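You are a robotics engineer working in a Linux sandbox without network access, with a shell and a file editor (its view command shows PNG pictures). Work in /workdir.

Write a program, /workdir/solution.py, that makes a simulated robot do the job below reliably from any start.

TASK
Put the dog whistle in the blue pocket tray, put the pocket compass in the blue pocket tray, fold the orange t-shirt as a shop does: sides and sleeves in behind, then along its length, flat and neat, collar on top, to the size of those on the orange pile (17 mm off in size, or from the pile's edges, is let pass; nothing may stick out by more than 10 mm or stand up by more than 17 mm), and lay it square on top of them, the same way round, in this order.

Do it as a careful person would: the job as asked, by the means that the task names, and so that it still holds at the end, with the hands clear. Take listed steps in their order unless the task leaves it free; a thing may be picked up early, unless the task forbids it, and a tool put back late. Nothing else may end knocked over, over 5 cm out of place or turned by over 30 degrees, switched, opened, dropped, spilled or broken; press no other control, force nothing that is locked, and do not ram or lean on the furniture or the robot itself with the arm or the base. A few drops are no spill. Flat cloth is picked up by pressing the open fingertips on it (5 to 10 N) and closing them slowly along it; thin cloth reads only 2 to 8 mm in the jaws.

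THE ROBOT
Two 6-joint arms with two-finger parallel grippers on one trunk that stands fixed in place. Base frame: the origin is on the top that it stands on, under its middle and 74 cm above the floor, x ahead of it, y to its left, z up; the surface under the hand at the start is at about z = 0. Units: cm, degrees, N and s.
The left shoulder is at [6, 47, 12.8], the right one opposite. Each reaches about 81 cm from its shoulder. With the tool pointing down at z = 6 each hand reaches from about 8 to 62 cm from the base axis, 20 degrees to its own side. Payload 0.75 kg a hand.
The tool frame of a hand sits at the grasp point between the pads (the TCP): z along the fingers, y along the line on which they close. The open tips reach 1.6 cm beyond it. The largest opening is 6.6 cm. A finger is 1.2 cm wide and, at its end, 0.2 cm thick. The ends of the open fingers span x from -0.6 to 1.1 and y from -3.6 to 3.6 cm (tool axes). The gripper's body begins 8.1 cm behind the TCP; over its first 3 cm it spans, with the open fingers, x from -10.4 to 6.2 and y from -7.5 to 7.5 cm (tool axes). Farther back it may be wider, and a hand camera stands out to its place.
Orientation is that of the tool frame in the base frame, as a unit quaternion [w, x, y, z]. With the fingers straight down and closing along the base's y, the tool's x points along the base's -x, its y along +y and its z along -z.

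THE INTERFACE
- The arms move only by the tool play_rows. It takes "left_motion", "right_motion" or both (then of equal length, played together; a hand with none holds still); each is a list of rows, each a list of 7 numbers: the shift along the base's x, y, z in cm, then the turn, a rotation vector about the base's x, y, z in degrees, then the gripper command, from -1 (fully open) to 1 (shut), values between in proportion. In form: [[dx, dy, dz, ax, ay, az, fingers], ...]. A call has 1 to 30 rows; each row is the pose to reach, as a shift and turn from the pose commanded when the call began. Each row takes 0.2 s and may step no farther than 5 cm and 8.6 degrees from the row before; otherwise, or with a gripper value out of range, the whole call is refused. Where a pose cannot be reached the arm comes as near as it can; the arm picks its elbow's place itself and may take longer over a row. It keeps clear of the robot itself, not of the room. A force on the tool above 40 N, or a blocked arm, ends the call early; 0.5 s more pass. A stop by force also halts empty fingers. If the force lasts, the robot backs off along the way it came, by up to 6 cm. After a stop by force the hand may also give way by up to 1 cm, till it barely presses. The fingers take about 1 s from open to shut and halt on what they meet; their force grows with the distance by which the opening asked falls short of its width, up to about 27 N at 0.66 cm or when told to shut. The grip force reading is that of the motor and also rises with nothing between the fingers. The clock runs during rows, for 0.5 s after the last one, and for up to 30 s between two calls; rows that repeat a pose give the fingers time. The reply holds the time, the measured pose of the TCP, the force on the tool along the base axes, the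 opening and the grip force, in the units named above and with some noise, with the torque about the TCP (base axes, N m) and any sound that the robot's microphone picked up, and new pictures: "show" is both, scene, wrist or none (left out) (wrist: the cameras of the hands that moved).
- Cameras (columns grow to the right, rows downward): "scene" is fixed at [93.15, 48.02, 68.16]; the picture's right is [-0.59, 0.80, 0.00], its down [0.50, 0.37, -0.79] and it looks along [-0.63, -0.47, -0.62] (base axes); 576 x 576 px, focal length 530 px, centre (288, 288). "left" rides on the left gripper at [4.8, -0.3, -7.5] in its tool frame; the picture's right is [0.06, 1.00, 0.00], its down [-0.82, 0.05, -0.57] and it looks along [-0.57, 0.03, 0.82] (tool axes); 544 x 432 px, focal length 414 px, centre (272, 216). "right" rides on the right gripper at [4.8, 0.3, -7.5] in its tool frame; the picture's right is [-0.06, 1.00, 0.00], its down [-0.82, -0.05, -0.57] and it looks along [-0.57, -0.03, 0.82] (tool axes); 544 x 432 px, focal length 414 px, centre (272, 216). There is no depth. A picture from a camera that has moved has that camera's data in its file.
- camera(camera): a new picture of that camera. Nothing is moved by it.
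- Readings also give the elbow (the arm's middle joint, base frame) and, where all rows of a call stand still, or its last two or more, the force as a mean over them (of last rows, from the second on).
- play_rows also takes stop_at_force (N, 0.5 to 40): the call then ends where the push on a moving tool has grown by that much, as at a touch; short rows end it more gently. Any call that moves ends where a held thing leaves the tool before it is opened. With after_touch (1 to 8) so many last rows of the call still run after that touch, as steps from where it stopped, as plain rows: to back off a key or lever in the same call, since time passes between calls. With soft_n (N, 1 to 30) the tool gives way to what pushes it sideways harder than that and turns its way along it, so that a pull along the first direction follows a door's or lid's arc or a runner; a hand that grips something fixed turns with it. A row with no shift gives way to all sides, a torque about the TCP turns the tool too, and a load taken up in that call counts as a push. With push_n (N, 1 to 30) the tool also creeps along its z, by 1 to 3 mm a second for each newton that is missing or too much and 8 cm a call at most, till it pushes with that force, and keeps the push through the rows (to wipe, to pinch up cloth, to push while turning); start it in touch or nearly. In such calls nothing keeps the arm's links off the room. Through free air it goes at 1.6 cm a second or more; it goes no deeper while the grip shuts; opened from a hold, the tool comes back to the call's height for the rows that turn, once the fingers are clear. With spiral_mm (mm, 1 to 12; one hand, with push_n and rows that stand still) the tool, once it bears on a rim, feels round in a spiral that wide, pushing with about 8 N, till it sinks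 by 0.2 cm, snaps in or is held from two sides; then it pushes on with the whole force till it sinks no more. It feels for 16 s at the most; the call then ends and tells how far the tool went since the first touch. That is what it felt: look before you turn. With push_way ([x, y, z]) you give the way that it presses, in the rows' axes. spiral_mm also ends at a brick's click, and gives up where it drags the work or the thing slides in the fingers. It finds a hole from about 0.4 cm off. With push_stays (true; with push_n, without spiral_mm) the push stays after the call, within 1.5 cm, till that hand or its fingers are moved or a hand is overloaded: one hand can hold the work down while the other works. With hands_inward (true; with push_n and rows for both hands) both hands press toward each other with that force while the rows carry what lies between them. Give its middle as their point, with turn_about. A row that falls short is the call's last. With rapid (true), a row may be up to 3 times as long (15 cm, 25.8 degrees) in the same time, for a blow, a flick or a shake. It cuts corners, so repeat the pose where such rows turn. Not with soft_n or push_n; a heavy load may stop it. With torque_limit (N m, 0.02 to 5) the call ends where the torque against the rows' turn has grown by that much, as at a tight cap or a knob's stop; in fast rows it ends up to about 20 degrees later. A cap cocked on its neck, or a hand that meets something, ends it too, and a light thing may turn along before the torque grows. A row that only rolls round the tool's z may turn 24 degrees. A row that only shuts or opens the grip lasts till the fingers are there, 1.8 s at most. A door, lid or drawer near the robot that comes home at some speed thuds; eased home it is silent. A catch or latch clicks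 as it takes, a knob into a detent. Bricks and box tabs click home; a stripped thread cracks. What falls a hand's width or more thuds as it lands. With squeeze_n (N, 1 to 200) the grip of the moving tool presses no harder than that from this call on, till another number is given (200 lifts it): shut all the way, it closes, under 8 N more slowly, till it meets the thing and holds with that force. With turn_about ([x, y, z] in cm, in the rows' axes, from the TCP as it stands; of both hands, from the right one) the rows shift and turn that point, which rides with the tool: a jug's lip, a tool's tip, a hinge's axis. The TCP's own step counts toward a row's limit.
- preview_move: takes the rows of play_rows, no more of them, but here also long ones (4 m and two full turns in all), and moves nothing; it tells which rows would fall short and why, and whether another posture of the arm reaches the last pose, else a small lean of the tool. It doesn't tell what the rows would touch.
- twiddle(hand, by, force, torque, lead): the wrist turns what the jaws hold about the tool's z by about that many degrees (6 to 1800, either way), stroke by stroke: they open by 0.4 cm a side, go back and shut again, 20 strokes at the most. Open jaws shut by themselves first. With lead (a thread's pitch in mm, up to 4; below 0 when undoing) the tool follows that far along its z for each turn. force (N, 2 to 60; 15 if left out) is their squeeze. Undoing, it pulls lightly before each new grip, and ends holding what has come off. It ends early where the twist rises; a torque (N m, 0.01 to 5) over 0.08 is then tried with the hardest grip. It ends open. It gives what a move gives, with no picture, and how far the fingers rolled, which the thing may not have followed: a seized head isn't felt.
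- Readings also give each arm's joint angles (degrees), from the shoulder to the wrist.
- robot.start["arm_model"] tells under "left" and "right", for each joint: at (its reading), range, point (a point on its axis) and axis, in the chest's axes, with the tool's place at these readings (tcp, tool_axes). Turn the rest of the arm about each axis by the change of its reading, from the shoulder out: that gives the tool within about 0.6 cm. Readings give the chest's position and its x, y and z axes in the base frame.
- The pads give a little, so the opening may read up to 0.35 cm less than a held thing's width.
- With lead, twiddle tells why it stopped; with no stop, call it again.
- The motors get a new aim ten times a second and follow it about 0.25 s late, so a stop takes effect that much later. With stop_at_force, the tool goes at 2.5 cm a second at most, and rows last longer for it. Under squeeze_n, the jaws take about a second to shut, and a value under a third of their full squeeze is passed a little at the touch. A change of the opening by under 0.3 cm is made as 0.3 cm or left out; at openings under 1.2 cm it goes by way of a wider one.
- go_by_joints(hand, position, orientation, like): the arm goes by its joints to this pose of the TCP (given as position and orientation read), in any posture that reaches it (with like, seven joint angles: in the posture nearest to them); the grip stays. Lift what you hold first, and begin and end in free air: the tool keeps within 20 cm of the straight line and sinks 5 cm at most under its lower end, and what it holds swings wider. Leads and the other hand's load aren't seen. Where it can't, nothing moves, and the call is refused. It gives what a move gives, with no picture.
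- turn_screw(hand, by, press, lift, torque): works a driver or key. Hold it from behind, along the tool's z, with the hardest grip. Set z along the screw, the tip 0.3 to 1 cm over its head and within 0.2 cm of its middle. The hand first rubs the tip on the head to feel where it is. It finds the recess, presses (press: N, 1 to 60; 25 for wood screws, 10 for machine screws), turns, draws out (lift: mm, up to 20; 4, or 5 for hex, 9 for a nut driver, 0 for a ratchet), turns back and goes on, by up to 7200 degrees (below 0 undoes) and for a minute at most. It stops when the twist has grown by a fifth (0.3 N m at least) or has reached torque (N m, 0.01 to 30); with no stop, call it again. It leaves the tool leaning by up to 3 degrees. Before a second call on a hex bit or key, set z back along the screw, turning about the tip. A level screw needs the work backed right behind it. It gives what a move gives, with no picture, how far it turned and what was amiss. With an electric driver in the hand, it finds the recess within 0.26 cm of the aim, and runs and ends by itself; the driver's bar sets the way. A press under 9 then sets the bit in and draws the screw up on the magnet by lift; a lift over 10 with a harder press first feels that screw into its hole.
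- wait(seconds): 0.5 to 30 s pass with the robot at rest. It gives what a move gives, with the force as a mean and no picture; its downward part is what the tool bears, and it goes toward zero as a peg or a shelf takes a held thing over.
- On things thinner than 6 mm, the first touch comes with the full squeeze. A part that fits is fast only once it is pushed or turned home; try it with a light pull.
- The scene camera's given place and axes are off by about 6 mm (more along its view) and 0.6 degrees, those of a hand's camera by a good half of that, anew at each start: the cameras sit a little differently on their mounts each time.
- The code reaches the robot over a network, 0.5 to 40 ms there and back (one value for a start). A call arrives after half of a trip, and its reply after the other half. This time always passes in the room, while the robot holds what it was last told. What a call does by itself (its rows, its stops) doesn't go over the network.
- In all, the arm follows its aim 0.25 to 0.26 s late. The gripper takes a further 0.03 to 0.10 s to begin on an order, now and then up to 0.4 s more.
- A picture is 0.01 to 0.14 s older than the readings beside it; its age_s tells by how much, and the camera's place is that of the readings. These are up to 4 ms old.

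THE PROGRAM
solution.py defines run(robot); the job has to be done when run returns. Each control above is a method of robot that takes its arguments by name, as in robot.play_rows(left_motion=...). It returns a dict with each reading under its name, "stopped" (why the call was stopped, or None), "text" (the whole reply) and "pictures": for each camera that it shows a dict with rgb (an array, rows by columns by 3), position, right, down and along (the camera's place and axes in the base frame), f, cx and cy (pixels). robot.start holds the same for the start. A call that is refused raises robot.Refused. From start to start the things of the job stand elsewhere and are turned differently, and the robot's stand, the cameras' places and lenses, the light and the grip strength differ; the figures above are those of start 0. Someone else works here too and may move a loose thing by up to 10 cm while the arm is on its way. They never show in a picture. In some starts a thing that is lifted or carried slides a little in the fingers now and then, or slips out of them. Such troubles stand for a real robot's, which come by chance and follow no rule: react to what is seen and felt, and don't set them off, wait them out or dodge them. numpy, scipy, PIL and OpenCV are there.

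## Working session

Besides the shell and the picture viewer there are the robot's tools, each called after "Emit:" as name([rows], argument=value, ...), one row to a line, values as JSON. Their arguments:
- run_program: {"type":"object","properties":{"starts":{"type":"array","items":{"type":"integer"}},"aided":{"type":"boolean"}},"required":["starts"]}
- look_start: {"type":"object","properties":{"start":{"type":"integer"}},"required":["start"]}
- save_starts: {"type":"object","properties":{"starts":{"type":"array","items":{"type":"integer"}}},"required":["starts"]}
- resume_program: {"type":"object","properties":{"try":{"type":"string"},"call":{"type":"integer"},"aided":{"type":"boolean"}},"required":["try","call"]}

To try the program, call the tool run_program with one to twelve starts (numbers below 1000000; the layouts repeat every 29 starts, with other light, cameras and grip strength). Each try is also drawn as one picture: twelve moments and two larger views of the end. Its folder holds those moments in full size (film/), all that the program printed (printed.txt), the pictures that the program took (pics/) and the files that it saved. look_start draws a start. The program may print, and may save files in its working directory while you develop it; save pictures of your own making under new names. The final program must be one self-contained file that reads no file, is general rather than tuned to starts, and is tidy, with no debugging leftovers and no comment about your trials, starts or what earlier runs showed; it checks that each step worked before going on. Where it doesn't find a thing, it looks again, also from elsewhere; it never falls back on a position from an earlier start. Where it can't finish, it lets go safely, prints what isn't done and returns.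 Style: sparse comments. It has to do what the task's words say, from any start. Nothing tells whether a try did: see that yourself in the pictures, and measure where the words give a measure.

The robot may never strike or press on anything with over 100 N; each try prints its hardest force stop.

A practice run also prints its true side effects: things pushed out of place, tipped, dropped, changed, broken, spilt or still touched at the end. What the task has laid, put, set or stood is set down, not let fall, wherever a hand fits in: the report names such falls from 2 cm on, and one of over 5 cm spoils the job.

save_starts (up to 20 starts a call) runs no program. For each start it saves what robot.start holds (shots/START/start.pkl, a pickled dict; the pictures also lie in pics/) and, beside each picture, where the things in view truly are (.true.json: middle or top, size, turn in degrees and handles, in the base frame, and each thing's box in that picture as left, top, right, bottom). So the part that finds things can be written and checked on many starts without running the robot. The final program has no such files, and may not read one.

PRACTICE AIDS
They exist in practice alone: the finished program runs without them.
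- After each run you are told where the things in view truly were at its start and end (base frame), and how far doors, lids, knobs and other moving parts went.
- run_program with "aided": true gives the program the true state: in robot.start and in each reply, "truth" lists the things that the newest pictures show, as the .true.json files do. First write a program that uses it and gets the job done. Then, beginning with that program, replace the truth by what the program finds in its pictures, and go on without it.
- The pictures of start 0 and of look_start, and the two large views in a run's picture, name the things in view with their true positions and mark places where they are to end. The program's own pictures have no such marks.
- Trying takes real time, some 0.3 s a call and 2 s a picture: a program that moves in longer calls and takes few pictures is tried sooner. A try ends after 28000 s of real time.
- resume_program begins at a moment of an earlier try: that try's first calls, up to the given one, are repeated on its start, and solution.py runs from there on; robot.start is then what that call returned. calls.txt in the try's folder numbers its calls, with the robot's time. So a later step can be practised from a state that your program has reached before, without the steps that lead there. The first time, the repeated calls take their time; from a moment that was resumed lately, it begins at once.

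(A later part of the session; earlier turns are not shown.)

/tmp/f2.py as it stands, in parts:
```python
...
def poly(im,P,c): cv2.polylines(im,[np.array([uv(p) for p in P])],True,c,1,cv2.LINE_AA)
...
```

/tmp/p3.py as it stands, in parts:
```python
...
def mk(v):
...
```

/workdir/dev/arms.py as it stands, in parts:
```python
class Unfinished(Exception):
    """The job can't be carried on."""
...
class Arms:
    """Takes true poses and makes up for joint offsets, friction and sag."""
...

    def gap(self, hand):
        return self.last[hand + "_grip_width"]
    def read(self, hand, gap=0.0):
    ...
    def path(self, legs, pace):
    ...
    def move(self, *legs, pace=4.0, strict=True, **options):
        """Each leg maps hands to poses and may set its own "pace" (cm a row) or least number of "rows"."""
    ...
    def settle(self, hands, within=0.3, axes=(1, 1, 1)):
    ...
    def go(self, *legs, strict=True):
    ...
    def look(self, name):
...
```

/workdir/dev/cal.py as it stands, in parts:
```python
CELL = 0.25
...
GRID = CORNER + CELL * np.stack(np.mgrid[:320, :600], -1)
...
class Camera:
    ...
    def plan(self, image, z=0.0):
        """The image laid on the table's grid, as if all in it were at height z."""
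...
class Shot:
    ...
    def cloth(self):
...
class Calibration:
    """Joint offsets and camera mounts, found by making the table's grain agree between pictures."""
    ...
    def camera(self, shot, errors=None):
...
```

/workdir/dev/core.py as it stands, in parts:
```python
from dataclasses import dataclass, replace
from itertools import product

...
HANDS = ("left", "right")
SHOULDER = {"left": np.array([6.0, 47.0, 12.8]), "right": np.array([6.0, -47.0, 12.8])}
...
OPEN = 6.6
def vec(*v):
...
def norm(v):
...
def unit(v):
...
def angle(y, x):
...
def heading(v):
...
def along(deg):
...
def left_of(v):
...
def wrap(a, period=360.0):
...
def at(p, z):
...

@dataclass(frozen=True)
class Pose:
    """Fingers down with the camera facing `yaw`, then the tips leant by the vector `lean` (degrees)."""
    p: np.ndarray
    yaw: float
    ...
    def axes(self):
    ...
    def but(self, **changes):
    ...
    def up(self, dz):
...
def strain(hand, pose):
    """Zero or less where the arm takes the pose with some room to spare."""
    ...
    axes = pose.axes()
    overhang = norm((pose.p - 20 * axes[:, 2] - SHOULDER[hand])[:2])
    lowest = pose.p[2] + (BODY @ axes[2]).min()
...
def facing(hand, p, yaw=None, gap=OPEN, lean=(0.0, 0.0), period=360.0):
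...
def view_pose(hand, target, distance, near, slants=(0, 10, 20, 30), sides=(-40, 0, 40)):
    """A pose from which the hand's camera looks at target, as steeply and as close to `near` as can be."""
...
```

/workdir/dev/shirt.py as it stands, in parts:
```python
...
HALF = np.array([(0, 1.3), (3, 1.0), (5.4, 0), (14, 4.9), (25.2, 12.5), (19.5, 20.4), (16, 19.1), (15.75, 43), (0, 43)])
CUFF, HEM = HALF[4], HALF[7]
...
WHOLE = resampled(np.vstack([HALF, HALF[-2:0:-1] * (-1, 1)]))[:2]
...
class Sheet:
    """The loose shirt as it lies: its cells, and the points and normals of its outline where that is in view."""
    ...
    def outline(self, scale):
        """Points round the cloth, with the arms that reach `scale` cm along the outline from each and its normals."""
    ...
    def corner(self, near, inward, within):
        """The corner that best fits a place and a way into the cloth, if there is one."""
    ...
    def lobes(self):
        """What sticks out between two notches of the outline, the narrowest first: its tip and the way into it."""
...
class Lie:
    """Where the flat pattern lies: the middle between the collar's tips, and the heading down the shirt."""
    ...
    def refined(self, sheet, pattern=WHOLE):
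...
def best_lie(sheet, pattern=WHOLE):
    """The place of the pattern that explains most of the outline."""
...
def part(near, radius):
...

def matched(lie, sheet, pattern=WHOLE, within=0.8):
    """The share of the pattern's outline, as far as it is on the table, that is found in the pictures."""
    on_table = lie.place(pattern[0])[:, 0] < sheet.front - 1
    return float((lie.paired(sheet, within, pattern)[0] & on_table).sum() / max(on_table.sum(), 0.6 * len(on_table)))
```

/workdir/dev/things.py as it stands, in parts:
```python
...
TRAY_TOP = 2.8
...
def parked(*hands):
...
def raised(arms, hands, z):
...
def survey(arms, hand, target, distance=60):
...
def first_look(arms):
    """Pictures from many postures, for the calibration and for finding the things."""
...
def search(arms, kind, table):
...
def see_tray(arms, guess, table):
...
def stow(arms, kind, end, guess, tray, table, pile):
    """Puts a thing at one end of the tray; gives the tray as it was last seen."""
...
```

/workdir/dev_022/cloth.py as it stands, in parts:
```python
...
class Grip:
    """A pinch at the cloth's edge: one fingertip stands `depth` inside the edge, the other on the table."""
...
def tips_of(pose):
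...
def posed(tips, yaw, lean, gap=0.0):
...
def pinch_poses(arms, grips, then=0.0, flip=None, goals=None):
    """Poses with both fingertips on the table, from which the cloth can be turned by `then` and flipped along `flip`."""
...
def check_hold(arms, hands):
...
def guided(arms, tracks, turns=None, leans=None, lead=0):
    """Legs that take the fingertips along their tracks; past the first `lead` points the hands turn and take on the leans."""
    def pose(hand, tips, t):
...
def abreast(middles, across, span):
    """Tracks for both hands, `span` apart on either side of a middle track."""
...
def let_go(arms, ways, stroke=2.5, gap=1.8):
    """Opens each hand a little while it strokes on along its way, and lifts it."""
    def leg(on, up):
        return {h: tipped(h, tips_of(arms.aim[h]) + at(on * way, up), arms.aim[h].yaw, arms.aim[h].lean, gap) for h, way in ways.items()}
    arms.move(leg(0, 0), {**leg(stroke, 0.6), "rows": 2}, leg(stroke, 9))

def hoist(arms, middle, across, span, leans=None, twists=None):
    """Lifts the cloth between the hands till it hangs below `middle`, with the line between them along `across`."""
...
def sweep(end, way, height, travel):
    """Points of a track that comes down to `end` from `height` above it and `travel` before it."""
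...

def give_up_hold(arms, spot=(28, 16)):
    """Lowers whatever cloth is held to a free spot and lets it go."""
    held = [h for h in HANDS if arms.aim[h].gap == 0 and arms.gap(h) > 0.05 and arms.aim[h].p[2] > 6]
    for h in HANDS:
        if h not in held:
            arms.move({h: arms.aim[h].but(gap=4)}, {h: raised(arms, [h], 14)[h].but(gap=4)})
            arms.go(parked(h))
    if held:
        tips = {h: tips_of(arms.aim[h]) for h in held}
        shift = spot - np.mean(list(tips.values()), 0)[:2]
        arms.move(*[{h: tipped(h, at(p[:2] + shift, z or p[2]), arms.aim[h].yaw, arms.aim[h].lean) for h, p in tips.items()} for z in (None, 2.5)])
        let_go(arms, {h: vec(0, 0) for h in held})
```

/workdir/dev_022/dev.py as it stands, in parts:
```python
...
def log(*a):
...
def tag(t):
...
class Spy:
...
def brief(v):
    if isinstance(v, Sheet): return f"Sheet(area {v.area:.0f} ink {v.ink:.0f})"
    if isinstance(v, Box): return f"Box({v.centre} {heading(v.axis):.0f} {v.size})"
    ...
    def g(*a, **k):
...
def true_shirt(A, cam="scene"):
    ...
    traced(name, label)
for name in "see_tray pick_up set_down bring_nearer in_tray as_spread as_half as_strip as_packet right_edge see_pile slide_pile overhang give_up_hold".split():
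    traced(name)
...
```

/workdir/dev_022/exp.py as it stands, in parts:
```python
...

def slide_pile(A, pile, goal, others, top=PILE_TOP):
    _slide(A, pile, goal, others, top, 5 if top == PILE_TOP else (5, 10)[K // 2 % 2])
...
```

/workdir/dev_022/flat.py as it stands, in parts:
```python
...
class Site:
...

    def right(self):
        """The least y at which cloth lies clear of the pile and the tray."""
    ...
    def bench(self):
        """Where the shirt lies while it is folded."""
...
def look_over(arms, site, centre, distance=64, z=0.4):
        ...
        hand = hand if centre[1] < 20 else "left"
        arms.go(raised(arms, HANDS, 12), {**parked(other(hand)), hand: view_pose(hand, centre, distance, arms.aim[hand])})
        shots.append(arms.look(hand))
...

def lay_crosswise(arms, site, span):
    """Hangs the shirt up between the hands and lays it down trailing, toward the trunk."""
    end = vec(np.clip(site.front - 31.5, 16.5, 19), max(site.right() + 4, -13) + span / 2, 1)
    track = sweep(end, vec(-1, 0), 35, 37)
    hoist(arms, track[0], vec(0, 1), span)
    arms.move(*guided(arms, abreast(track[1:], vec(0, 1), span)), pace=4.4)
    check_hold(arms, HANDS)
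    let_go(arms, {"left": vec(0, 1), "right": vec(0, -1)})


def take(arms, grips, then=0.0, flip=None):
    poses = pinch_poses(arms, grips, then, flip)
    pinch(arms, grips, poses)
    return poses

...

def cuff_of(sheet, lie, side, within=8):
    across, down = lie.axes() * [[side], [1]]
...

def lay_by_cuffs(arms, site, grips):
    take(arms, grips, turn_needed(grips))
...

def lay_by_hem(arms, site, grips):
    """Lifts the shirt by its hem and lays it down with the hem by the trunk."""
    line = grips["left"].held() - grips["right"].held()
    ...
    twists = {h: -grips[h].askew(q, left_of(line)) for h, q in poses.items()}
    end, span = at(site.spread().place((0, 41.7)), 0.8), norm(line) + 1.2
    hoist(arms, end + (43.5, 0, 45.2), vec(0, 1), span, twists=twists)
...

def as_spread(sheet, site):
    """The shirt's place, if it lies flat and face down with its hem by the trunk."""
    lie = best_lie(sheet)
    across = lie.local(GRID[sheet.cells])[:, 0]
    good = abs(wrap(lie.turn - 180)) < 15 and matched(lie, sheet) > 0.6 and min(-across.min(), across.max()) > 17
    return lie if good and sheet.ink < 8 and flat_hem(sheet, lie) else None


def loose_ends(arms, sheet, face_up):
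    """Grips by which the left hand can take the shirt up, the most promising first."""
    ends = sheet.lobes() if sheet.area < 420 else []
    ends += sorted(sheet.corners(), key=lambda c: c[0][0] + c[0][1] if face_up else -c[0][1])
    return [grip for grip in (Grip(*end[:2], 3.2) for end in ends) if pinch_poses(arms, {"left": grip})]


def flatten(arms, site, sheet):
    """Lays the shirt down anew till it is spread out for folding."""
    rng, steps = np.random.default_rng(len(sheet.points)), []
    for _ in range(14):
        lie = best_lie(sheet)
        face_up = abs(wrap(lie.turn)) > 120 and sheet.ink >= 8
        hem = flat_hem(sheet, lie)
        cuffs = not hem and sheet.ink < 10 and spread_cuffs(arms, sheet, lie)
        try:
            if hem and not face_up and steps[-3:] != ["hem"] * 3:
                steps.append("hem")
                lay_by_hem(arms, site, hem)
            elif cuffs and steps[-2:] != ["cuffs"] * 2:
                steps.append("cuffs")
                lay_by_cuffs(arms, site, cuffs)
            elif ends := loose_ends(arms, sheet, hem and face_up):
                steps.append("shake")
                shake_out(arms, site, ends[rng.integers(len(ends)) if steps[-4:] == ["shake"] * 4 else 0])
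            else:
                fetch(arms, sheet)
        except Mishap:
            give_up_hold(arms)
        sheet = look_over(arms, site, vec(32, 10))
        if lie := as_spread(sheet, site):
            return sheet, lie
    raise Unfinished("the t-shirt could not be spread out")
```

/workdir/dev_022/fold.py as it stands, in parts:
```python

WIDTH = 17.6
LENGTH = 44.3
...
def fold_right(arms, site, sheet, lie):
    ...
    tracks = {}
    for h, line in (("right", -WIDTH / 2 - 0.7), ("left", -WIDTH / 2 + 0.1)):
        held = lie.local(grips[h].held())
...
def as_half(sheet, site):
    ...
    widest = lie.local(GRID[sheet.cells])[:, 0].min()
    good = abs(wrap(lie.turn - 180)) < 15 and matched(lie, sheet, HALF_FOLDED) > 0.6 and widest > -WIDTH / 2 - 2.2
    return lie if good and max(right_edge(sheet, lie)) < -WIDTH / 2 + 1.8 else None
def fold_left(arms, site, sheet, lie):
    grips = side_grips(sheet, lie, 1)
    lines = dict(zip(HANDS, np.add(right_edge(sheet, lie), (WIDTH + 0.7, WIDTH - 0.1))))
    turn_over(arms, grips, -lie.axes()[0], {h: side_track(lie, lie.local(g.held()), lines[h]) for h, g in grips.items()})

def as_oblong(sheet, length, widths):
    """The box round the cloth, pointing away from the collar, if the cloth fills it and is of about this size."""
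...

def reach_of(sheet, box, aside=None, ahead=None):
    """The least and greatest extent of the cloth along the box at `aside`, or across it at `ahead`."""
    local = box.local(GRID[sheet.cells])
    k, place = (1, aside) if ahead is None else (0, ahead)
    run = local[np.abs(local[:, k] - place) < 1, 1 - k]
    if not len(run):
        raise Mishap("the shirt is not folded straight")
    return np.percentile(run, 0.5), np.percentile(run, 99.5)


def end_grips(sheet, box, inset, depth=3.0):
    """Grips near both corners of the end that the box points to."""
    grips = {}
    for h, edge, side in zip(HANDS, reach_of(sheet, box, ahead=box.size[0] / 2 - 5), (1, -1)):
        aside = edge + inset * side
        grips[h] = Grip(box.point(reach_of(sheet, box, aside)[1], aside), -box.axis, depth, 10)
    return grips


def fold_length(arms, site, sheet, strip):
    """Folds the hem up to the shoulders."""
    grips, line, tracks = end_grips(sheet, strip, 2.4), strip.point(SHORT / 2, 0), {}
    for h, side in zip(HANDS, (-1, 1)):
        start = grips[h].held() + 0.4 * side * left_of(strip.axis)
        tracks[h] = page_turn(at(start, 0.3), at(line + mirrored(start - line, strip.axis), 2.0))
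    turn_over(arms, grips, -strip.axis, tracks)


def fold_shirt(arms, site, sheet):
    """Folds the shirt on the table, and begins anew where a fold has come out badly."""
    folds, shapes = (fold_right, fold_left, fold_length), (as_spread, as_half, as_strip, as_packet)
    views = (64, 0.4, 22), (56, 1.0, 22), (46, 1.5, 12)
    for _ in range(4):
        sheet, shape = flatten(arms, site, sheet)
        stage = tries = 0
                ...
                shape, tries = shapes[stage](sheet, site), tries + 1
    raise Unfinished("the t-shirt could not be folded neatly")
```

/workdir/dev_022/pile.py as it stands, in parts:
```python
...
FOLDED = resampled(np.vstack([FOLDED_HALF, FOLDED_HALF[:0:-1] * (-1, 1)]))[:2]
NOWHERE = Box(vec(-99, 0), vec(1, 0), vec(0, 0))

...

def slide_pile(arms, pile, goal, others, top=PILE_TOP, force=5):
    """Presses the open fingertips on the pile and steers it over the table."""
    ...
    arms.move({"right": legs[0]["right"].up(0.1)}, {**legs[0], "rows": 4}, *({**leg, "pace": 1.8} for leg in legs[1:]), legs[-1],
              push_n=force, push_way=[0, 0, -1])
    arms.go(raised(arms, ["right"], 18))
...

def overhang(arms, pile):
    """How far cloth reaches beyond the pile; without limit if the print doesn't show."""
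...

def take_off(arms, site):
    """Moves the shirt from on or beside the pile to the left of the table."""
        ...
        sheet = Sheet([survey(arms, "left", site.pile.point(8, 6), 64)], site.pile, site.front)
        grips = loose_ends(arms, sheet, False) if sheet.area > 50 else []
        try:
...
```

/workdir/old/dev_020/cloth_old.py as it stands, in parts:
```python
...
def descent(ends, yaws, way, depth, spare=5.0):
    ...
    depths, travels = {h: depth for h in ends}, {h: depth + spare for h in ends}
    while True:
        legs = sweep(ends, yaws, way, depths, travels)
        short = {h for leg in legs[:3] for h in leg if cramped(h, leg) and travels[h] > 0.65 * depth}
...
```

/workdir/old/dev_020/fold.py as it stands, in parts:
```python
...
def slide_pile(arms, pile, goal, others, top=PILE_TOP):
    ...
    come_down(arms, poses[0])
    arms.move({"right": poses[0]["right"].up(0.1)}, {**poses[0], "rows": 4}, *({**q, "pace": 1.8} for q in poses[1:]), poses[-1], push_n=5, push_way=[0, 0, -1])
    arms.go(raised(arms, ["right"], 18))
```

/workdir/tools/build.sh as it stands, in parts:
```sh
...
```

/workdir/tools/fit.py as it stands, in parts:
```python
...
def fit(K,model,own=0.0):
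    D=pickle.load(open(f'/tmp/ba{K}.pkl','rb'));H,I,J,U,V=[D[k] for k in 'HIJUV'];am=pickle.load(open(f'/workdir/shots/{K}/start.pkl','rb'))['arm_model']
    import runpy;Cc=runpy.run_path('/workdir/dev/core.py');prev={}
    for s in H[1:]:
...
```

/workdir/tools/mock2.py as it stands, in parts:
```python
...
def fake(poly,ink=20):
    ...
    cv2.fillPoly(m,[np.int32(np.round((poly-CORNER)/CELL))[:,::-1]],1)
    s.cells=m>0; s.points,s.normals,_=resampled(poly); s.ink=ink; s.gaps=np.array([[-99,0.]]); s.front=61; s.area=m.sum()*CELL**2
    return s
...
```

```bash
cd /workdir; python3 - <<'E'
def sub(f,a,b):
    s=open(f).read();assert s.count(a)==1,(f,a,s.count(a));open(f,'w').write(s.replace(a,b))
def cut(f,a,b,new):
    s=open(f).read();i=s.index(a);j=s.index(b,i) if b else len(s);open(f,'w').write(s[:i]+new+s[j:])
sub('dev/core.py','from itertools import product','from itertools import permutations, product')
sub('dev/arms.py','''    def gap(self, hand):''','''    def clock(self):
        return self.last["clock"]

    def gap(self, hand):''')
f='dev/flat.py'
sub(f,'''    def right(self):''','''    def left_of_things(self):''')
sub(f,'''

@dataclass(frozen=True)
class Site:''','''

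PATIENCE = 1500


@dataclass(frozen=True)
class Site:''')
sub(f,'''view_pose(hand, centre, distance, arms.aim[hand])})''','''view_pose(hand, centre, distance, arms.aim[hand])}, strict=False)''')
cut(f,'def lay_crosswise','def take(','''def lay_crosswise(arms, site, span):
    """Hangs the shirt up between the hands and lays it down trailing, toward the trunk."""
    right = vec(np.clip(site.front - 31.5, 16.5, 19), max(site.left_of_things() + 3.5, -13))
    clear = SHOULDER["left"][0] + np.sqrt(max(0, 19 ** 2 - (SHOULDER["left"][1] - right[1] - span - 1.5) ** 2))
    across = unit(vec(max(0, min(clear, site.front - 30) - right[0]), span))
    track = sweep(at(right + span / 2 * across, 1), vec(-1, 0), 35, 36)
    hoist(arms, track[0], vec(0, 1), span)
    acrosses = [unit(vec(0, 1) + t * (across - (0, 1))) for t in np.linspace(0, 1, len(track))]
    arms.move(*guided(arms, abreast(track[1:], acrosses[1:], span)), pace=4.4)
    check_hold(arms, HANDS)
    let_go(arms, {"left": vec(0, 1), "right": vec(0, -1)})


''')
cut(f,'def cuff_of','def lay_by_cuffs','''def hem_of(sheet, lie, side):
    across, down = lie.axes() * [[side], [1]]
    return sheet.corner(lie.place(HEM * (side, 1)), -unit(across + down), 6)


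def flat_hem(sheet):
    """The pattern's place and the hem's two corners, if the lower body lies flat."""
    pattern, found = part(vec(0, HEM[1]), 19), [(0.73, None)]
    for a, b in permutations(sheet.corners(), 2):
        down = left_of(unit(a[0] - b[0]))
        if 26 < norm(a[0] - b[0]) < 35 and (a[1] + b[1]) @ down < 0:
            lie = Lie((a[0] + b[0]) / 2 - HEM[1] * down, heading(down)).refined(sheet, pattern)
            found.append((matched(lie, sheet, pattern, 1.1), (lie, a, b)))
    return max(found, key=lambda f: f[0])[1]


def free_shoulders(sheet):
    """The pattern's place and the two cuffs, if the outline runs from one to the other by way of the collar."""
    points, corners = sheet.outline(1)[0], [c for c in sheet.corners() if c[2] < 115]
    for a, b in zip(corners, corners[1:] + corners[:1]):
        first, last = (np.linalg.norm(points - c[0], axis=1).argmin() for c in (a, b))
        arc, down = np.roll(points, -first, 0)[:(last - first) % len(points) + 1], left_of(unit(a[0] - b[0]))
        bulge = max((arc - a[0]) @ down, key=abs)
        if sheet.area > 600 and 42 < norm(a[0] - b[0]) < 50.5 and 47 < len(arc) / 2 < 60 and 6.5 < abs(bulge) < 15:
            lie = Lie((a[0] + b[0]) / 2 + bulge * down, heading(-bulge * down))
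            return (lie, a, b) if bulge < 0 else (lie, b, a)
    return None


def face_up(sheet, lie):
    return (np.abs(lie.local(sheet.ink) - (0, 17)) < (9, 11)).all(1).sum() * CELL ** 2 > 6


def turn_needed(grips):
    return wrap(90 - heading(grips["left"].edge - grips["right"].edge))


def two_handed(arms, corners):
    """Grips for two corners, the left hand taking the one that lies nearer to it; None if they are out of reach."""
    corners = sorted(corners, key=lambda c: norm(c[0] - SHOULDER["left"][:2]) - norm(c[0] - SHOULDER["right"][:2]))
    grips = {h: Grip(*c[:2]) for h, c in zip(HANDS, corners)}
    return grips if pinch_poses(arms, grips, turn_needed(grips)) else None


def wrong_way_up(sheet, lie):
    """True if the shirt would end face up when laid down from the hands that are nearest."""
    return face_up(sheet, lie) and abs(wrap(lie.turn)) > 100


''')
sub(f,'''def lay_by_hem(arms, site, grips):
    """Lifts the shirt by its hem and lays it down with the hem by the trunk."""''','''def lay_by_hem(arms, goal, grips):
    """Lifts the shirt by its hem and lays it down with the hem by the trunk."""''')
sub(f,"at(site.spread().place((0, 41.7)), 0.8)","at(goal.place((0, 41.7)), 0.8)")
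cut(f,'def as_spread',None,'''def as_spread(sheet, site):
    """The shirt's place, if it lies flat and face down with its hem by the trunk."""
    lie = best_lie(sheet)
    across = lie.local(GRID[sheet.cells])[:, 0]
    good = abs(wrap(lie.turn - 180)) < 15 and matched(lie, sheet) > 0.6 and min(-across.min(), across.max()) > 17
    return lie if good and not face_up(sheet, lie) and hem_of(sheet, lie, 1) and hem_of(sheet, lie, -1) else None


def cuffs_in_view(sheet):
    """Corners of sleeves that lie flat; first the one by which the left hand brings the shirt face down."""
    lie = best_lie(sheet)
    sides = (-1, 1) if face_up(sheet, lie) else (1, -1)
    cuffs = [sheet.corner(lie.place(CUFF * (side, 1)), -side * lie.axes()[0], 8) for side in sides]
    return [c for c in cuffs if c] if matched(lie, sheet) > 0.4 and sheet.area > 700 else []


def left_grips(arms, ends):
    return [grip for grip in (Grip(*end[:2], 3.2) for end in ends) if pinch_poses(arms, {"left": grip})]


def loose_ends(arms, sheet):
    """Grips by which the left hand can take the shirt up, the most promising first."""
    likely = sheet.lobes() if sheet.area < 420 else cuffs_in_view(sheet)
    return left_grips(arms, likely + sorted(sheet.corners(), key=lambda c: -c[0][1]))


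def next_lay(arms, site, sheet, done):
    """The name of the step that brings the shirt nearest to lying spread, and that step with its arguments."""
    hem, shoulders = flat_hem(sheet), free_shoulders(sheet)
    if hem and done[-3:] != ["hem"] * 3 and (grips := two_handed(arms, hem[1:])):
        if not wrong_way_up(sheet, hem[0]):
            return "hem", lay_by_hem, site.spread(), grips
        if grips["right"].edge[1] < -6:
            return "hem", lay_by_hem, Lie(vec(site.bench().top[0], 14), 180), grips
    elif shoulders and done[-2:] != ["cuffs"] * 2:
        if not wrong_way_up(sheet, shoulders[0]) and (grips := two_handed(arms, shoulders[1:])):
            return "cuffs", lay_by_cuffs, site, grips
    if ends := loose_ends(arms, sheet):
        return "shake", shake_out, site, ends[len(done) % len(ends) if done[-3:] == ["shake"] * 3 else 0]
    return "fetch", fetch, sheet


def flatten(arms, site, sheet):
    """Lays the shirt down anew till it is spread out for folding."""
    done = []
    while arms.clock() < PATIENCE:
        name, step, *arguments = next_lay(arms, site, sheet, done)
        done.append(name)
        try:
            step(arms, *arguments)
        except Mishap:
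            give_up_hold(arms)
        sheet = look_over(arms, site, vec(32, 10))
        if lie := as_spread(sheet, site):
            return sheet, lie
    raise Unfinished("the t-shirt could not be spread out")
''')
f='dev/cloth.py'
cut(f,'def give_up_hold',None,'''def give_up_hold(arms, spot=(28, 16)):
    """Lowers whatever cloth is held to a free spot and lets it go."""
    held = [h for h in HANDS if arms.aim[h].gap == 0 and arms.gap(h) > 0.05 and arms.aim[h].p[2] > 6]
    for h in HANDS:
        if h not in held:
            gap = max(4, arms.aim[h].gap)
            arms.move({h: arms.aim[h].but(gap=gap), "rows": 2}, {h: raised(arms, [h], 14)[h].but(gap=gap)}, strict=False)
            arms.go(parked(h), strict=False)
    if held:
        tips = {h: tips_of(arms.aim[h]) for h in held}
        shift = spot - np.mean(list(tips.values()), 0)[:2]
        arms.move(*guided(arms, {h: [at(p[:2] + shift, z) for z in (p[2], 2.5)] for h, p in tips.items()}), strict=False)
        let_go(arms, {h: vec(0, 0) for h in held})
''')
sub(f,"leg(stroke, 9))","leg(stroke, 9), strict=False)")
f='dev/fold.py'
sub(f,'WIDTH = 17.6','WIDTH = 16.8')
sub(f,'(("right", -WIDTH / 2 - 0.7), ("left", -WIDTH / 2 + 0.1))','(("right", -WIDTH / 2 - 0.5), ("left", -WIDTH / 2 - 0.4))')
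sub(f,'widest > -WIDTH / 2 - 2.2','widest > -WIDTH / 2 - 2')
sub(f,'(WIDTH + 0.7, WIDTH - 0.1)','(WIDTH + 0.3, WIDTH + 1.0)')
cut(f,'def as_oblong','def end_grips','''def reach_of(sheet, box, aside=None, ahead=None):
    """The least and greatest extent of the cloth along the box at `aside`, or across it at `ahead`."""
    local = box.local(GRID[sheet.cells])
    k, place = (1, aside) if ahead is None else (0, ahead)
    run = local[np.abs(local[:, k] - place) < 1, 1 - k]
    return np.percentile(run, (0.5, 99.5)) if len(run) else vec(0, 0)


def as_oblong(sheet, length, widths):
    """The box along the middle of the cloth's collar end and pointing away from it, if the cloth fills it and is of this size."""
    box = box_round(GRID[sheet.cells])
    box = Box(box.centre, box.axis if abs(box.axis[0]) > 0.7 else left_of(box.axis), box.size).toward(vec(-1, 0))
    far = box.local(GRID[sheet.cells])[:, 0].min()
    hanging = box.point(far, 0)[0] > sheet.front - 2.5
    stations = far + np.linspace(3 if hanging else 4, 11 if hanging else 19, 8)
    slope, offset = np.polyfit(stations, [reach_of(sheet, box, ahead=a).mean() for a in stations], 1)
    box = Box(box.point(0, offset), rotated(box.axis, angle(slope, 1)), box.size)
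    local = box.local(GRID[sheet.cells])
    near, width = reach_of(sheet, box, 0)[1], max(np.ptp(reach_of(sheet, box, ahead=a)) for a in np.arange(far + 1, -far))
    seen = near - local[:, 0].min()
    whole = max(seen, length) if hanging else seen
    good = sheet.area > 0.84 * seen * width and whole < seen + 12 and abs(whole - length) < 2.6 and widths[0] < width < widths[1]
    return Box(box.point(near - whole / 2, 0), box.axis, vec(whole, width)) if good else None


def as_strip(sheet, site):
    return as_oblong(sheet, LENGTH, (15.8, 19.2))


def as_packet(sheet, site):
    return as_oblong(sheet, (LENGTH + SHORT) / 2 - 1, (16.4, 19.8))


''')
cut(f,'def fold_length','def fold_shirt','''def fold_length(arms, site, sheet, strip):
    """Folds the hem up to the shoulders."""
    grips = end_grips(sheet, strip, 2.4)
    held = {h: strip.local(g.held()) for h, g in grips.items()}
    half = (held["right"][1] - held["left"][1]) / 2 + 0.2
    tracks = {h: page_turn(at(grips[h].held(), 0.3), at(strip.point(SHORT - held[h][0], side * half), 2.0)) for h, side in zip(HANDS, (-1, 1))}
    turn_over(arms, grips, -strip.axis, tracks)


''')
sub(f,'''    for _ in range(4):
        sheet, shape = flatten''','''    while True:
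        sheet, shape = flatten''')
sub(f,'''    raise Unfinished("the t-shirt could not be folded neatly")
''','')
f='dev/pile.py'
sub(f,"top=PILE_TOP, force=5):","top=PILE_TOP):")
sub(f,"push_n=force,","push_n=5,")
cut(f,'def overhang','def take_off','''def top_view(arms, pile):
    """The cloth on and round the pile, and whether the print shows on top."""
    arms.go(raised(arms, HANDS, 18), parked("left"), strict=False)
    shot = survey(arms, "right", pile.point(4, 0), 56)
    cells = [c for c in pieces(orange_cells([shot], PILE_TOP + 1), 200) if pile.outside(GRID[c]).min() < 8]
    ink = (shot.cam.plan(shot.printed(), PILE_TOP + 2) > 0.5) & (pile.outside(GRID) < -3)
    return GRID[sum(cells, np.zeros(GRID.shape[:2], bool))], ink.sum() * CELL ** 2 > 6


def misfit(arms, pile):
    """By how much the cloth is larger than the pile or reaches beyond it; without limit if the print doesn't show."""
    points, printed = top_view(arms, pile)
    return max(pile.outside(points).max(), *(np.ptp(pile.local(points), axis=0) - PILE)) if printed and len(points) else np.inf


def pat_down(arms, pile):
    """Presses the open fingertips on the shirt along its sides and its fold."""
    legs, yaws = [], [arms.aim["right"].yaw + wrap(heading(pile.axis) + turn - arms.aim["right"].yaw, 180) for turn in (90, 0)]
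    for spot in ((-2, 6.5), (5.5, 6.5), (1, 1.5), (5.5, -6.5), (-2, -6.5)):
        poses = [posed(at(pile.point(*spot), PILE_TOP + 1), yaw, lean * along(yaw), OPEN) for yaw in yaws for lean in sorted(range(-30, 49, 6), key=abs)]
        if pose := next((q for q in poses if max(strain("right", q), strain("right", q.up(5))) <= 0), None):
            legs += [{"right": q, "rows": rows} for q, rows in ((pose.up(4.5), 2), (pose.up(4.5), 1), (pose, 2), (pose, 2), (pose.up(4.5), 1), (pose.up(4.5), 1))]
    if legs:
        arms.go(raised(arms, ["right"], 18), {"right": above("right", legs[0]["right"], 5)}, {"right": legs[0]["right"], "pace": 3})
        arms.settle(["right"], 0.4)
        arms.move(*legs[1:], strict=False)


''')
sub(f,"loose_ends(arms, sheet, False)","loose_ends(arms, sheet)")
open('dev/job.py','w').write('''

def turned_toward(box, way, most):
    return replace(box, axis=rotated(box.axis, np.clip(wrap(heading(way) - heading(box.axis)), -most, most)))


def fit_on_pile(arms, site, sheet, packet):
    """Lays the packet on the pile that stands before it; gives the misfit."""
    for _ in range(3):
        try:
            lay_on_pile(arms, sheet, packet, site.pile)
            return misfit(arms, site.pile)
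        except Mishap:
            give_up_hold(arms, (32, 30))
        sheet = look_over(arms, site, packet.centre, 46, 1.5)
        if not (packet := as_packet(sheet, site)):
            break
    return np.inf


def take_home(arms, site, pile):
    """Slides the pile back with the shirt on it. It is hardly turned, as that would twist the shirt."""
    for _ in range(3):
        goal = turned_toward(replace(pile, centre=site.pile.centre), site.pile.axis, 8)
        goal = min((replace(goal, centre=goal.centre + shift) for shift in product((0, -1, 1, -2, 2), repeat=2)),
                   key=lambda box: 0.3 * norm(box.centre - goal.centre) + max(0, 1.5 - clearance(box, [site.tray])))
        slide_pile(arms, pile, replace(goal, centre=goal.centre + unit(goal.centre - pile.centre)), [site.tray], PILE_TOP + 1.4)
        points = top_view(arms, goal)[0]
        pile = replace(goal, centre=points.mean(0)) if len(points) else see_pile(arms, goal)
        if norm(pile.centre - site.pile.centre) < 3.3:
            return pile
    raise Unfinished("the pile could not be put back in its place")


def stack_shirt(arms, site, sheet, packet):
    """Brings the pile up to the packet, lays that on top and slides the pile back. Gives the misfit, or None to begin anew."""
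    arms.go(parked("left"))
    site = replace(site, pile=see_pile(arms, site.pile))
    goal = Box(packet.point(packet.size[0] / 2 + 14, 0), -packet.axis, PILE)
    goal = replace(goal, axis=turned_toward(site.pile, goal.axis, 19).axis)
    near = replace(site, pile=bring_pile(arms, site.pile, goal, [site.tray, packet]))
    del arms.obstacles["pile"]
    off = fit_on_pile(arms, near, sheet, packet)
    if off < (LET_PASS if arms.clock() < PATIENCE - 400 else 4):
        pat_down(arms, take_home(arms, site, near.pile))
        return off
    take_off(arms, near)
    bring_pile(arms, see_pile(arms, near.pile), site.pile, [site.tray])
    arms.obstacles["pile"] = site.pile, PILE_TOP
    return None


def do_job(arms, todo):
    shots = first_look(arms)
    table, pile = Table(shots), find_pile(arms, shots)
    guesses = {kind: agreed(shots, kind, table) for kind in ("tray", "whistle", "compass")}
    guesses = {kind: None if cells is None else middle(cells) for kind, cells in guesses.items()}
    tray = see_tray(arms, guesses["tray"], table)[1]
    for kind, end in (("whistle", -1), ("compass", 1)):
        tray = stow(arms, kind, end, guesses[kind], tray, table, pile)
        todo.pop(0)
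    site = Site(pile, tray, table.edge)
    arms.obstacles = {"pile": (pile, PILE_TOP), "tray": (tray, TRAY_TOP)}
    heap = Sheet([shot for shot in shots if shot.cam.p[2] > 35], pile, site.front)
    centre = middle(heap.cells) if heap.area > 50 else vec(32, 25)
    while (off := stack_shirt(arms, site, *fold_shirt(arms, site, look_over(arms, site, centre, 46)))) is None:
        centre = vec(32, 32)
    if off >= LET_PASS:
        raise Unfinished(f"the t-shirt lies on the pile, but {10 * off:.0f} mm off its edges")
    todo.pop(0)


def run(robot):
    arms = Arms(robot)
    todo = ["putting the whistle in the tray", "putting the compass in the tray", "folding the t-shirt and laying it square on the pile"]
    try:
        do_job(arms, todo)
    except (Unfinished, Mishap) as trouble:
        print(f"Stopped: {trouble}.")
    try:
        give_up_hold(arms)
    except Mishap as trouble:
        print(f"The hands could not be parked: {trouble}.")
    if todo:
        print(f"Not done: {'; '.join(todo)}.")
''')
sub('dev/pile.py','NOWHERE = ','LET_PASS = 1.7\nNOWHERE = ')
sub('dev/dev.py','ink {v.ink:.0f}','ink {len(v.ink)/16:.0f}')
sub('dev/dev.py','slide_pile overhang give_up_hold','slide_pile misfit take_home pat_down give_up_hold')
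sub('tools/mock2.py','s.ink=ink;','s.ink=np.tile(poly.mean(0),(ink*16,1));')
open('dev/exp.py','w').write('''

PATIENCE = 1000


def stereo(A, name, centre):
    tag(name)
    A.go(raised(A, HANDS, 16), parked('left'))
    for dy in (-8, 8):
        A.go({'right': view_pose('right', centre + (0, dy), 53, A.aim['right'])}, strict=False); A.look('right')
    log('* stereo', name)
    true_shirt(A, None)


_misfit, _pat = misfit, pat_down


def misfit(A, pile):
    r = _misfit(A, pile)
    stereo(A, 'piled', pile.centre)
    return r


def pat_down(A, pile):
    true_shirt(A, None)
    _pat(A, pile)
    stereo(A, 'back', pile.centre)
''')
E
sed -i 's/overhang/misfit/' tools/flat.sh; tools/build.sh core cal arms see things shirt cloth flat fold pile job dev exp
cat > /tmp/p6.py <<'E'
exec(open('/workdir/tools/lib.py').read())
L=pickle.load(open('/workdir/tools/layouts.pkl','rb'))
for d in dirs('022','1,3,4,24,7,16,28,13'):
    S=load(d);cur=[];k=int(d.split('start')[-1]);out=[]
    for l in open(d+'/log.txt'):
        m=re.match(r'   shot (\d+)',l)
        if m: cur.append(int(m[1]))
        elif l.startswith('* t='):
            if ' look_over' in l and cur and re.search('left|length',t:=S[cur[-1]]['tag']):
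                sh=Sheet([shot_of(S[j]) for j in cur],Box(**L[k][0]),{13:48}.get(k,61.5),1.0 if 'left' in t else 1.5)
                b=as_oblong(sh,LENGTH if 'left' in t else 21.6,(10,25))
                out.append(f"{t} "+(f"{b.centre} {wrap(heading(b.axis)-180):.1f} {b.size} fill {sh.area/b.size.prod():.2f} skew {reach_of(sh,b,6)[1]-reach_of(sh,b,-6)[1]:.1f}" if b else 'None'))
            elif ' overhang' in l:
                s=shot_of(S[cur[-1]]) if cur else None
                out.append(l.split('->')[1].strip())
            cur=[]
    print(k,' | '.join(out))
E
export OMP_NUM_THREADS=1; python3 /tmp/p6.py
```

```text
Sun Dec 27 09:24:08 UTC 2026
1 left1 [33.3  1.4] 2.5 [44.  18.7] fill 0.91 skew -0.2 | length1 [44.2  2. ] 5.2 [20.9 18.9] fill 0.95 skew 0.1 | 1.6
3 left1 [33.7  2.3] 0.6 [44.3 18.8] fill 0.93 skew -0.6 | length1 [44.2  2.2] 1.3 [21.4 19.5] fill 0.94 skew 0.2 | 1.6
4 left1 [32.7 -0.4] 1.9 [43.5 18. ] fill 0.94 skew -0.6 | length1 [43.3 -0. ] 4.3 [21.7 18.8] fill 0.93 skew -0.3 | 2.4
24 left1 [33.6  2.1] 0.6 [44.2 18.3] fill 0.96 skew -0.1 | length1 [44.3  2. ] 0.9 [21.1 19.8] fill 0.94 skew -0.3 | 2.7
7 left1 [33.1  2. ] 2.0 [43.2 18.5] fill 0.93 skew -0.9 | length1 [43.3  2.3] 4.0 [21.6 18.5] fill 0.95 skew -0.3 | 3.2
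16 left1 None | left2 [34.1  4.1] 13.1 [43.7 19. ] fill 0.97 skew -0.9 | length1 [44.7  5.9] 14.6 [22.2 20.6] fill 0.92 skew -0.5 | left3 [33.7  0.9] -3.1 [43.9 18.6] fill 0.92 skew -0.7 | length2 [44.6  0.1] -0.0 [20.8 18.3] fill 0.98 skew -0.5 | 0.8
28 left1 [34.8  3.5] 5.6 [43.9 19. ] fill 0.93 skew 1.1 | length1 [45.8  4.2] 5.6 [21.7 19.6] fill 0.93 skew 0.5
13 left1 [31.9  1.2] 1.0 [44.3 18.3] fill 0.87 skew -0.5 | length1 [43.   0.8] 4.6 [21.6 19.7] fill 0.79 skew 0.0 | 1.3
```

```bash
cd /workdir; cat > tools/dry.py <<'E'
"""dry.py K LAYOUTS: reach check of the cloth steps on made-up outlines"""
exec(open('/workdir/tools/mock2.py').read())
import time,pickle,io,contextlib
G['log']=lambda *a:None;G['stereo']=lambda *a:None;G['true_shirt']=lambda *a:None
L=pickle.load(open('/workdir/tools/layouts.pkl','rb'))
def T(name,f):
    A=fresh();A.obstacles={'pile':(pile,4.2),'tray':(tray,2.8)};A.go(parked(*HANDS));buf=io.StringIO()
    try:
        with contextlib.redirect_stdout(buf): f(A)
        s=[int(l.split()[2]) for l in buf.getvalue().splitlines() if 'strain' in l]
        return f'{name}:strain{max(s)}' if s and max(s)>4 else ''
    except Exception as e: return name+' FAIL '+repr(e)
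W=WIDTH/2
for K in map(int,sys.argv[2].split(',')):
    if K not in L or None in L[K]: continue
    pile,tray=(Box(**b) for b in L[K]);pile=replace(pile.toward(vec(1,0)),size=PILE)
    site=Site(pile,tray,{12:54,13:47,14:57,20:56,23:51}.get(K,61.5));lie=site.spread();bench=site.bench();out=[]
    ends=[]
    def cross(A):
        A.move({'left':facing('left',vec(34,45,3),gap=0),'right':facing('right',vec(34,2,3),gap=0)});lay_crosswise(A,site,45);ends.extend(tips_of(A.aim[h])[:2] for h in HANDS)
    out.append(T('cross',cross))
    def repinch(A):
        l,r=ends;take(A,{'left':Grip(l,vec(.3,-.95)),'right':Grip(l+47*along(-46),along(160))},40)
    out.append(T('repinch',repinch))
    far=Lie(vec(6,12),0);sh=fake(far.place(FULL),0)
    out.append(T('hem',lambda A:lay_by_hem(A,lie,two_handed(A,flat_hem(sh)[1:]))))
    up=fake(lie.place(FULL));up.ink=np.tile(lie.place((0,15)),(300,1))
    def flip(A):
        n,step,*a=next_lay(A,site,up,[]);out.append('up:'+n);step(A,*a)
        l2=Lie(vec(bench.top[0],14),180);u2=fake(l2.place(FULL));u2.ink=np.tile(l2.place((0,15)),(300,1));n,step,*a=next_lay(A,site,u2,['hem']);out.append(n+str(a[1].edge if n=='shake' else ''))
    if K in(0,13): out.append(T('flip',flip))
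    out.append(T('right',lambda A:fold_right(A,site,fake(lie.place(FULL)),lie)))
    half=np.vstack([HALF,[(-W,43),(-W,2),(-5.4,0),(-3,1)]])
    out.append(T('left',lambda A:fold_left(A,site,fake(bench.place(half)),bench)))
    sh=fake(bench.place(np.array([(5.4,0),(W,2),(W,44),(-W,44),(-W,2),(-5.4,0)])));strip=as_strip(sh,site)
    out.append(T('len',lambda A:fold_length(A,site,sh,strip)))
    sh=fake(bench.place(np.array([(5.4,0),(8.9,2),(8.9,21.5),(-8.9,21.5),(-8.9,2),(-5.4,0)])));packet=as_packet(sh,site)
    g=Box(packet.point(packet.size[0]/2+14,0),-packet.axis,PILE);g=replace(g,axis=turned_toward(pile,g.axis,19).axis)
    stops=[pile,*route(pile,g,[tray,packet])];cl=min(clearance(between(a,b,t),[tray,packet]) for a,b in zip(stops,stops[1:]) for t in np.linspace(.1,1,12))
    out.append(T('slide',lambda A:slide_pile(A,pile,g,[tray,packet])))
    out.append(T('lay',lambda A:(A.obstacles.pop('pile'),lay_on_pile(A,sh,packet,g))))
    back=[]
    def home(A):
        G['top_view']=lambda A,b:(b.centre[None],True);back.append(take_home(A,site,g));t=A.clock();pat_down(A,back[0]);out.append('pat%.0fs'%(A.clock()-t))
    out.append(T('home',home))
    stops=[g,*route(g,back[0],[tray])];c2=min(clearance(between(a,b,t),[tray]) for a,b in zip(stops,stops[1:]) for t in np.linspace(.1,1,12))
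    print(K,'ends',*ends,'clear %.1f %.1f'%(cl,c2),'shift',back[0].centre-pile.centre,*filter(None,out),flush=True)
E
export OMP_NUM_THREADS=1; (python3 tools/dry.py 0 0,1,2,3,4,5,6,7,8,9,10,11,12,13 > /tmp/d1.txt 2>&1 &  python3 tools/dry.py 1 14,15,16,18,19,20,21,22,23,24,25,26,27,28 > /tmp/d2.txt 2>&1; wait); cat /tmp/d1.txt /tmp/d2.txt | cut -c1-220
```

```text
Still running in the background as job /tmp/bash_jobs.1000/0f20be2b5fdc (pid 9415).
```

```bash
cat /tmp/d1.txt /tmp/d2.txt | cut -c1-220; top -bn1 | head -12
```

```text
0 ends [20.2 35.4] [ 19.  -14.6] clear 1.8 2.5 shift [0. 0.] up:hem shake[ 43.7 -11. ] flip:strain11 pat14s
2 ends [19.4 34.5] [ 19.  -15.5] clear 1.0 1.0 shift [2. 0.] pat14s
3 ends [19.4 34.5] [ 19.  -15.5] clear 1.0 1.3 shift [0. 0.] pat14s
5 ends [21.5 36.9] [ 19. -13.] clear 2.0 2.3 shift [0. 0.] pat14s
6 ends [20.8 36. ] [ 19.  -13.9] clear 1.5 2.0 shift [0. 0.] pat14s
7 ends [21.3 36.7] [ 19.  -13.3] clear 0.9 3.1 shift [0. 0.] pat14s
8 ends [19.4 34.5] [ 19.  -15.5] clear 1.1 1.5 shift [1. 0.] pat14s
9 ends [21.  36.3] [ 19.  -13.7] clear 1.9 2.5 shift [0. 0.] pat14s
10 ends [19.4 34.5] [ 19.  -15.5] clear 1.8 1.5 shift [0. 0.] pat14s
11 ends [22.  37.6] [ 19.  -12.3] clear 1.8 2.5 shift [0. 0.] pat14s
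12 ends [21.  36.3] [ 19.  -13.6] clear 1.7 1.2 shift [0. 0.] pat13s
14 ends [23.6 40.6] [19.  -9.1] clear 2.5 2.2 shift [0. 0.] right:strain6 pat17s
15 ends [19.4 34.5] [ 19.  -15.5] clear 1.8 3.0 shift [0. 0.] pat14s
16 ends [20.4 35.6] [ 19.  -14.4] clear 2.0 3.0 shift [0. 0.] pat14s
18 ends [19.4 34.5] [ 19.  -15.5] clear 1.6 2.0 shift [0. 0.] pat14s
20 ends [23.2 39.7] [ 19.  -10.1] clear 1.6 2.6 shift [0. 0.] pat14s
21 ends [19.4 34.5] [ 19.  -15.5] clear 1.7 1.7 shift [0. 0.] pat14s
22 ends [20.6 35.9] [ 19.  -14.1] clear 1.6 3.0 shift [0. 0.] pat14s
23 ends [21.  42.1] [19.  -7.9] clear -0.7 1.0 shift [0. 0.] hem:strain5 pat14s
24 ends [19.4 34.5] [ 19.  -15.5] clear 0.7 1.3 shift [0. 0.] pat14s
25 ends [21.2 36.5] [ 19.  -13.4] clear 1.6 3.7 shift [0. 0.] pat14s
26 ends [21.8 37.3] [ 19.  -12.6] clear 1.6 4.3 shift [0. 0.] pat14s
27 ends [21.5 36.9] [ 19. -13.] clear 1.3 0.9 shift [2. 2.] pat14s
top - 09:34:32 up  9:35,  0 users,  load average: 2.11, 1.86, 1.14
Tasks: 85 total, 3 running, 82 sleep, 0 d-sleep, 0 stopped, 0 zombie
%Cpu(s): 97.8 us,  2.2 sy,  0.0 ni,  0.0 id,  0.0 wa,  0.0 hi,  0.0 si,  0.0 st 
MiB Mem :   3984.7 total,   3279.4 free,    479.8 used,    457.7 buff/cache     
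MiB Swap:      0.0 total,      0.0 free,      0.0 used.   3505.0 avail Mem 

  PID USER      PR  NI    VIRT    RES    SHR S  %CPU  %MEM     TIME+ COMMAND
 9419 agent     20   0  502236 115824  55940 R  95.8   2.8   9:23.30 python3.13
 9420 agent     20   0  502236 115020  55160 R  95.8   2.8   9:23.86 python3.13
    1 root      10 -10   63932  12888   9164 S   0.0   0.3   1:25.16 process_a+
    2 root      20   0       0      0      0 S   0.0   0.0   0:00.03 kthreadd
    3 root      20   0       0      0      0 S   0.0   0.0   0:00.00 pool_work+
```

```bash
cd /workdir; kill -- -$(cat /tmp/bash_jobs.1000/0f20be2b5fdc/pid) 2>/dev/null; sed -i 's/site.left_of_things() + 3.5/site.left_of_things() + 4/' dev/flat.py; tools/build.sh core cal arms see things shirt cloth flat fold pile job dev exp; cat > /tmp/p7.py <<'E'
exec(open('/workdir/tools/mock2.py').read())
import pickle,time
G['log']=lambda *a:None
L=pickle.load(open('/workdir/tools/layouts.pkl','rb'));D=pickle.load(open('/tmp/states.pkl','rb'))
pile,tray=(Box(**b) for b in L[0]);site=Site(pile,tray,61.5);A=fresh();out=[]
for name,v,C,im in D:
    if not name.startswith(('022','020/7','020/26')): continue
    sh=Sheet.__new__(Sheet);sh.__dict__.update(v);who=lambda g:'H0 H1 S2 S3 N'.split()[np.linalg.norm(C-g.edge,axis=1).argmin()]+('?' if np.linalg.norm(C-g.edge,axis=1).min()>5 else '')
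    if as_spread(sh,site): out.append(name[4:]+' OK');continue
    n,step,*a=next_lay(A,site,sh,[]);g=a[-1]
    out.append(name[4:]+' '+n+':'+(who(g) if isinstance(g,Grip) else ','.join(map(who,g.values()))+('>' if n=='hem' and a[0].top[1]==14 else '')))
print('; '.join(out))
sys.path.insert(0,'/workdir/tools');from shots import load
S=load('/workdir/runs/022_start16');s=[s for s in S if s['tag'].startswith('lay')][-1]
t=Shot(s['cam'],{**s['state'],'pictures':{s['cam']:s['pic']}});Cal=Calibration();Cal.errors=s['errors'];t.cam=Cal.camera(t)
G['survey']=lambda *a:t;G['stereo']=lambda *a:None
print(misfit(A,Box(vec(20.3,0),along(-1),PILE)))
E
export OMP_NUM_THREADS=1; time python3 /tmp/p7.py 0
```

```text
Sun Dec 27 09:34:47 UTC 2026
7 #23 cuffs:S2,S3; 7 #26 shake:S2; 7 #30 shake:S2; 26 #21 shake:S2; 26 #25 hem:H1,H0; 26 #28 OK; 1 #20 cuffs:S2,S3; 1 #22 hem:H1,H0; 1 #24 OK; 3 #20 cuffs:S2,S3; 3 #22 hem:H1,H0; 3 #24 OK; 4 #19 hem:H1,H0; 4 #21 OK; 7 #19 cuffs:S2,S3; 7 #22 cuffs:S2,S3; 7 #24 hem:H1,H0; 7 #26 OK; 7 #46 shake:S3; 7 #49 hem:H0,H1; 7 #51 hem:H0,H1>; 7 #54 shake:S3; 7 #57 shake:S3; 7 #60 shake:S3; 7 #78 cuffs:S2,S3; 12 #19 shake:S2; 12 #22 shake:S2; 12 #25 cuffs:S2,S3; 12 #28 shake:S2; 12 #31 cuffs:S2,S3; 12 #34 shake:S3; 12 #37 hem:H0,H1; 12 #40 shake:S3; 12 #49 shake:H1; 12 #52 hem:H1,H0; 13 #19 cuffs:S2,S3; 13 #21 OK; 14 #19 cuffs:S2,S3; 14 #22 cuffs:S2,S3; 14 #28 shake:H0; 14 #31 shake:S2; 14 #35 cuffs:S2?,S3; 14 #37 hem:H1,H0; 14 #46 shake:S2; 16 #20 shake:S2; 16 #23 hem:H1,H0; 16 #25 OK; 16 #36 cuffs:S2,S3; 16 #38 hem:H1,H0; 16 #40 OK; 20 #20 hem:H1,H0; 20 #22 hem:H1,H0; 20 #25 shake:H0; 20 #28 cuffs:S3,S2; 20 #30 hem:H0,H1; 20 #32 hem:H0,H1>; 20 #35 hem:S3,N; 20 #40 shake:S2; 20 #42 hem:H1,H0; 20 #49 hem:H1,H0; 20 #52 shake:H0; 23 #19 cuffs:S2,S3; 23 #33 shake:H0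; 24 #20 hem:H1,H0; 24 #22 OK; 28 #20 cuffs:S2,S3; 28 #23 cuffs:S2,S3; 28 #25 hem:H1,H0; 28 #27 OK
1.192942138532885
real	3m29.185s
user	3m28.298s
sys	0m0.933s
```

```bash
cd /workdir; cat > /tmp/p8.py <<'E'
exec(open('/tmp/p3.py').read().split('LOWER=')[0])
name,v,C,im=[d for d in D if d[0]=='022/23 #33'][0];sh=mk(v)
print(C,sh.front,[(c[0],round(c[2])) for c in sh.corners()])
points,(a,b),normals=sh.outline(3.5)
op=np.degrees(np.arccos(np.clip((a*b).sum(1)/(np.linalg.norm(a,axis=1)*np.linalg.norm(b,axis=1)+1e-9),-1,1)))
k=np.linalg.norm(points-C[1],axis=1).argmin();print(op[k-6:k+7].round(),points[k]);print(sh.gaps[np.linalg.norm(sh.gaps-C[1],axis=1)<5])
E
python3 /tmp/p8.py
```

```text
[[47.   5.8]
 [42.3 35.7]
 [16.6 43. ]
 [19.3 -4.1]
 [26.5 20.6]] 51 [(array([18.2, -5.1]), 54), (array([47.1,  5.7]), 102)]
[174. 171. 167. 163. 157. 151. 145. 141. 137. 134. 132. 132. 133.] [42.4 36. ]
[]
```

```bash
cd /workdir; python3 - <<'E'
def sub(f,a,b):
    s=open(f).read();assert s.count(a)==1,(f,a,s.count(a));open(f,'w').write(s.replace(a,b))
sub('dev/shirt.py','pattern=WHOLE, within=0.8):','pattern=WHOLE, within=0.8, least=0.6):')
sub('dev/shirt.py','0.6 * len(on_table)','least * len(on_table)')
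sub('dev/flat.py','matched(lie, sheet, pattern, 1.1)','matched(lie, sheet, pattern, 1.1, 0.4)')
E
tools/build.sh core cal arms see things shirt cloth flat fold pile job dev exp; python3 -m pyflakes solution.py 2>/dev/null | head; cat > /tmp/p9.py <<'E'
exec(open('/tmp/p3.py').read().split('LOWER=')[0])
bad=[];miss=[]
for name,v,C,im in D:
    sh=mk(v);h=flat_hem(sh)
    if h and not all(np.linalg.norm(C[:2]-c[0],axis=1).min()<4.5 for c in h[1:]): bad.append(name)
    if name=='022/13 #19': print(bool(h))
print(bad)
E
python3 /tmp/p9.py; python3 - <<'E'
import ast,builtins
src=open('/workdir/solution.py').read();t=ast.parse(src)
defined=set(dir(builtins))
for n in ast.walk(t):
    if isinstance(n,(ast.FunctionDef,ast.ClassDef)): defined.add(n.name)
    if isinstance(n,ast.Name) and isinstance(n.ctx,ast.Store): defined.add(n.id)
    if isinstance(n,ast.arg): defined.add(n.arg)
    if isinstance(n,ast.alias): defined.add((n.asname or n.name).split('.')[0])
    if isinstance(n,ast.ExceptHandler) and n.name: defined.add(n.name)
print({n.id for n in ast.walk(t) if isinstance(n,ast.Name) and n.id not in defined})
E
```

```text
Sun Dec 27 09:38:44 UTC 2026
True
['013/10 #33', '022/20 #35']
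set()
```

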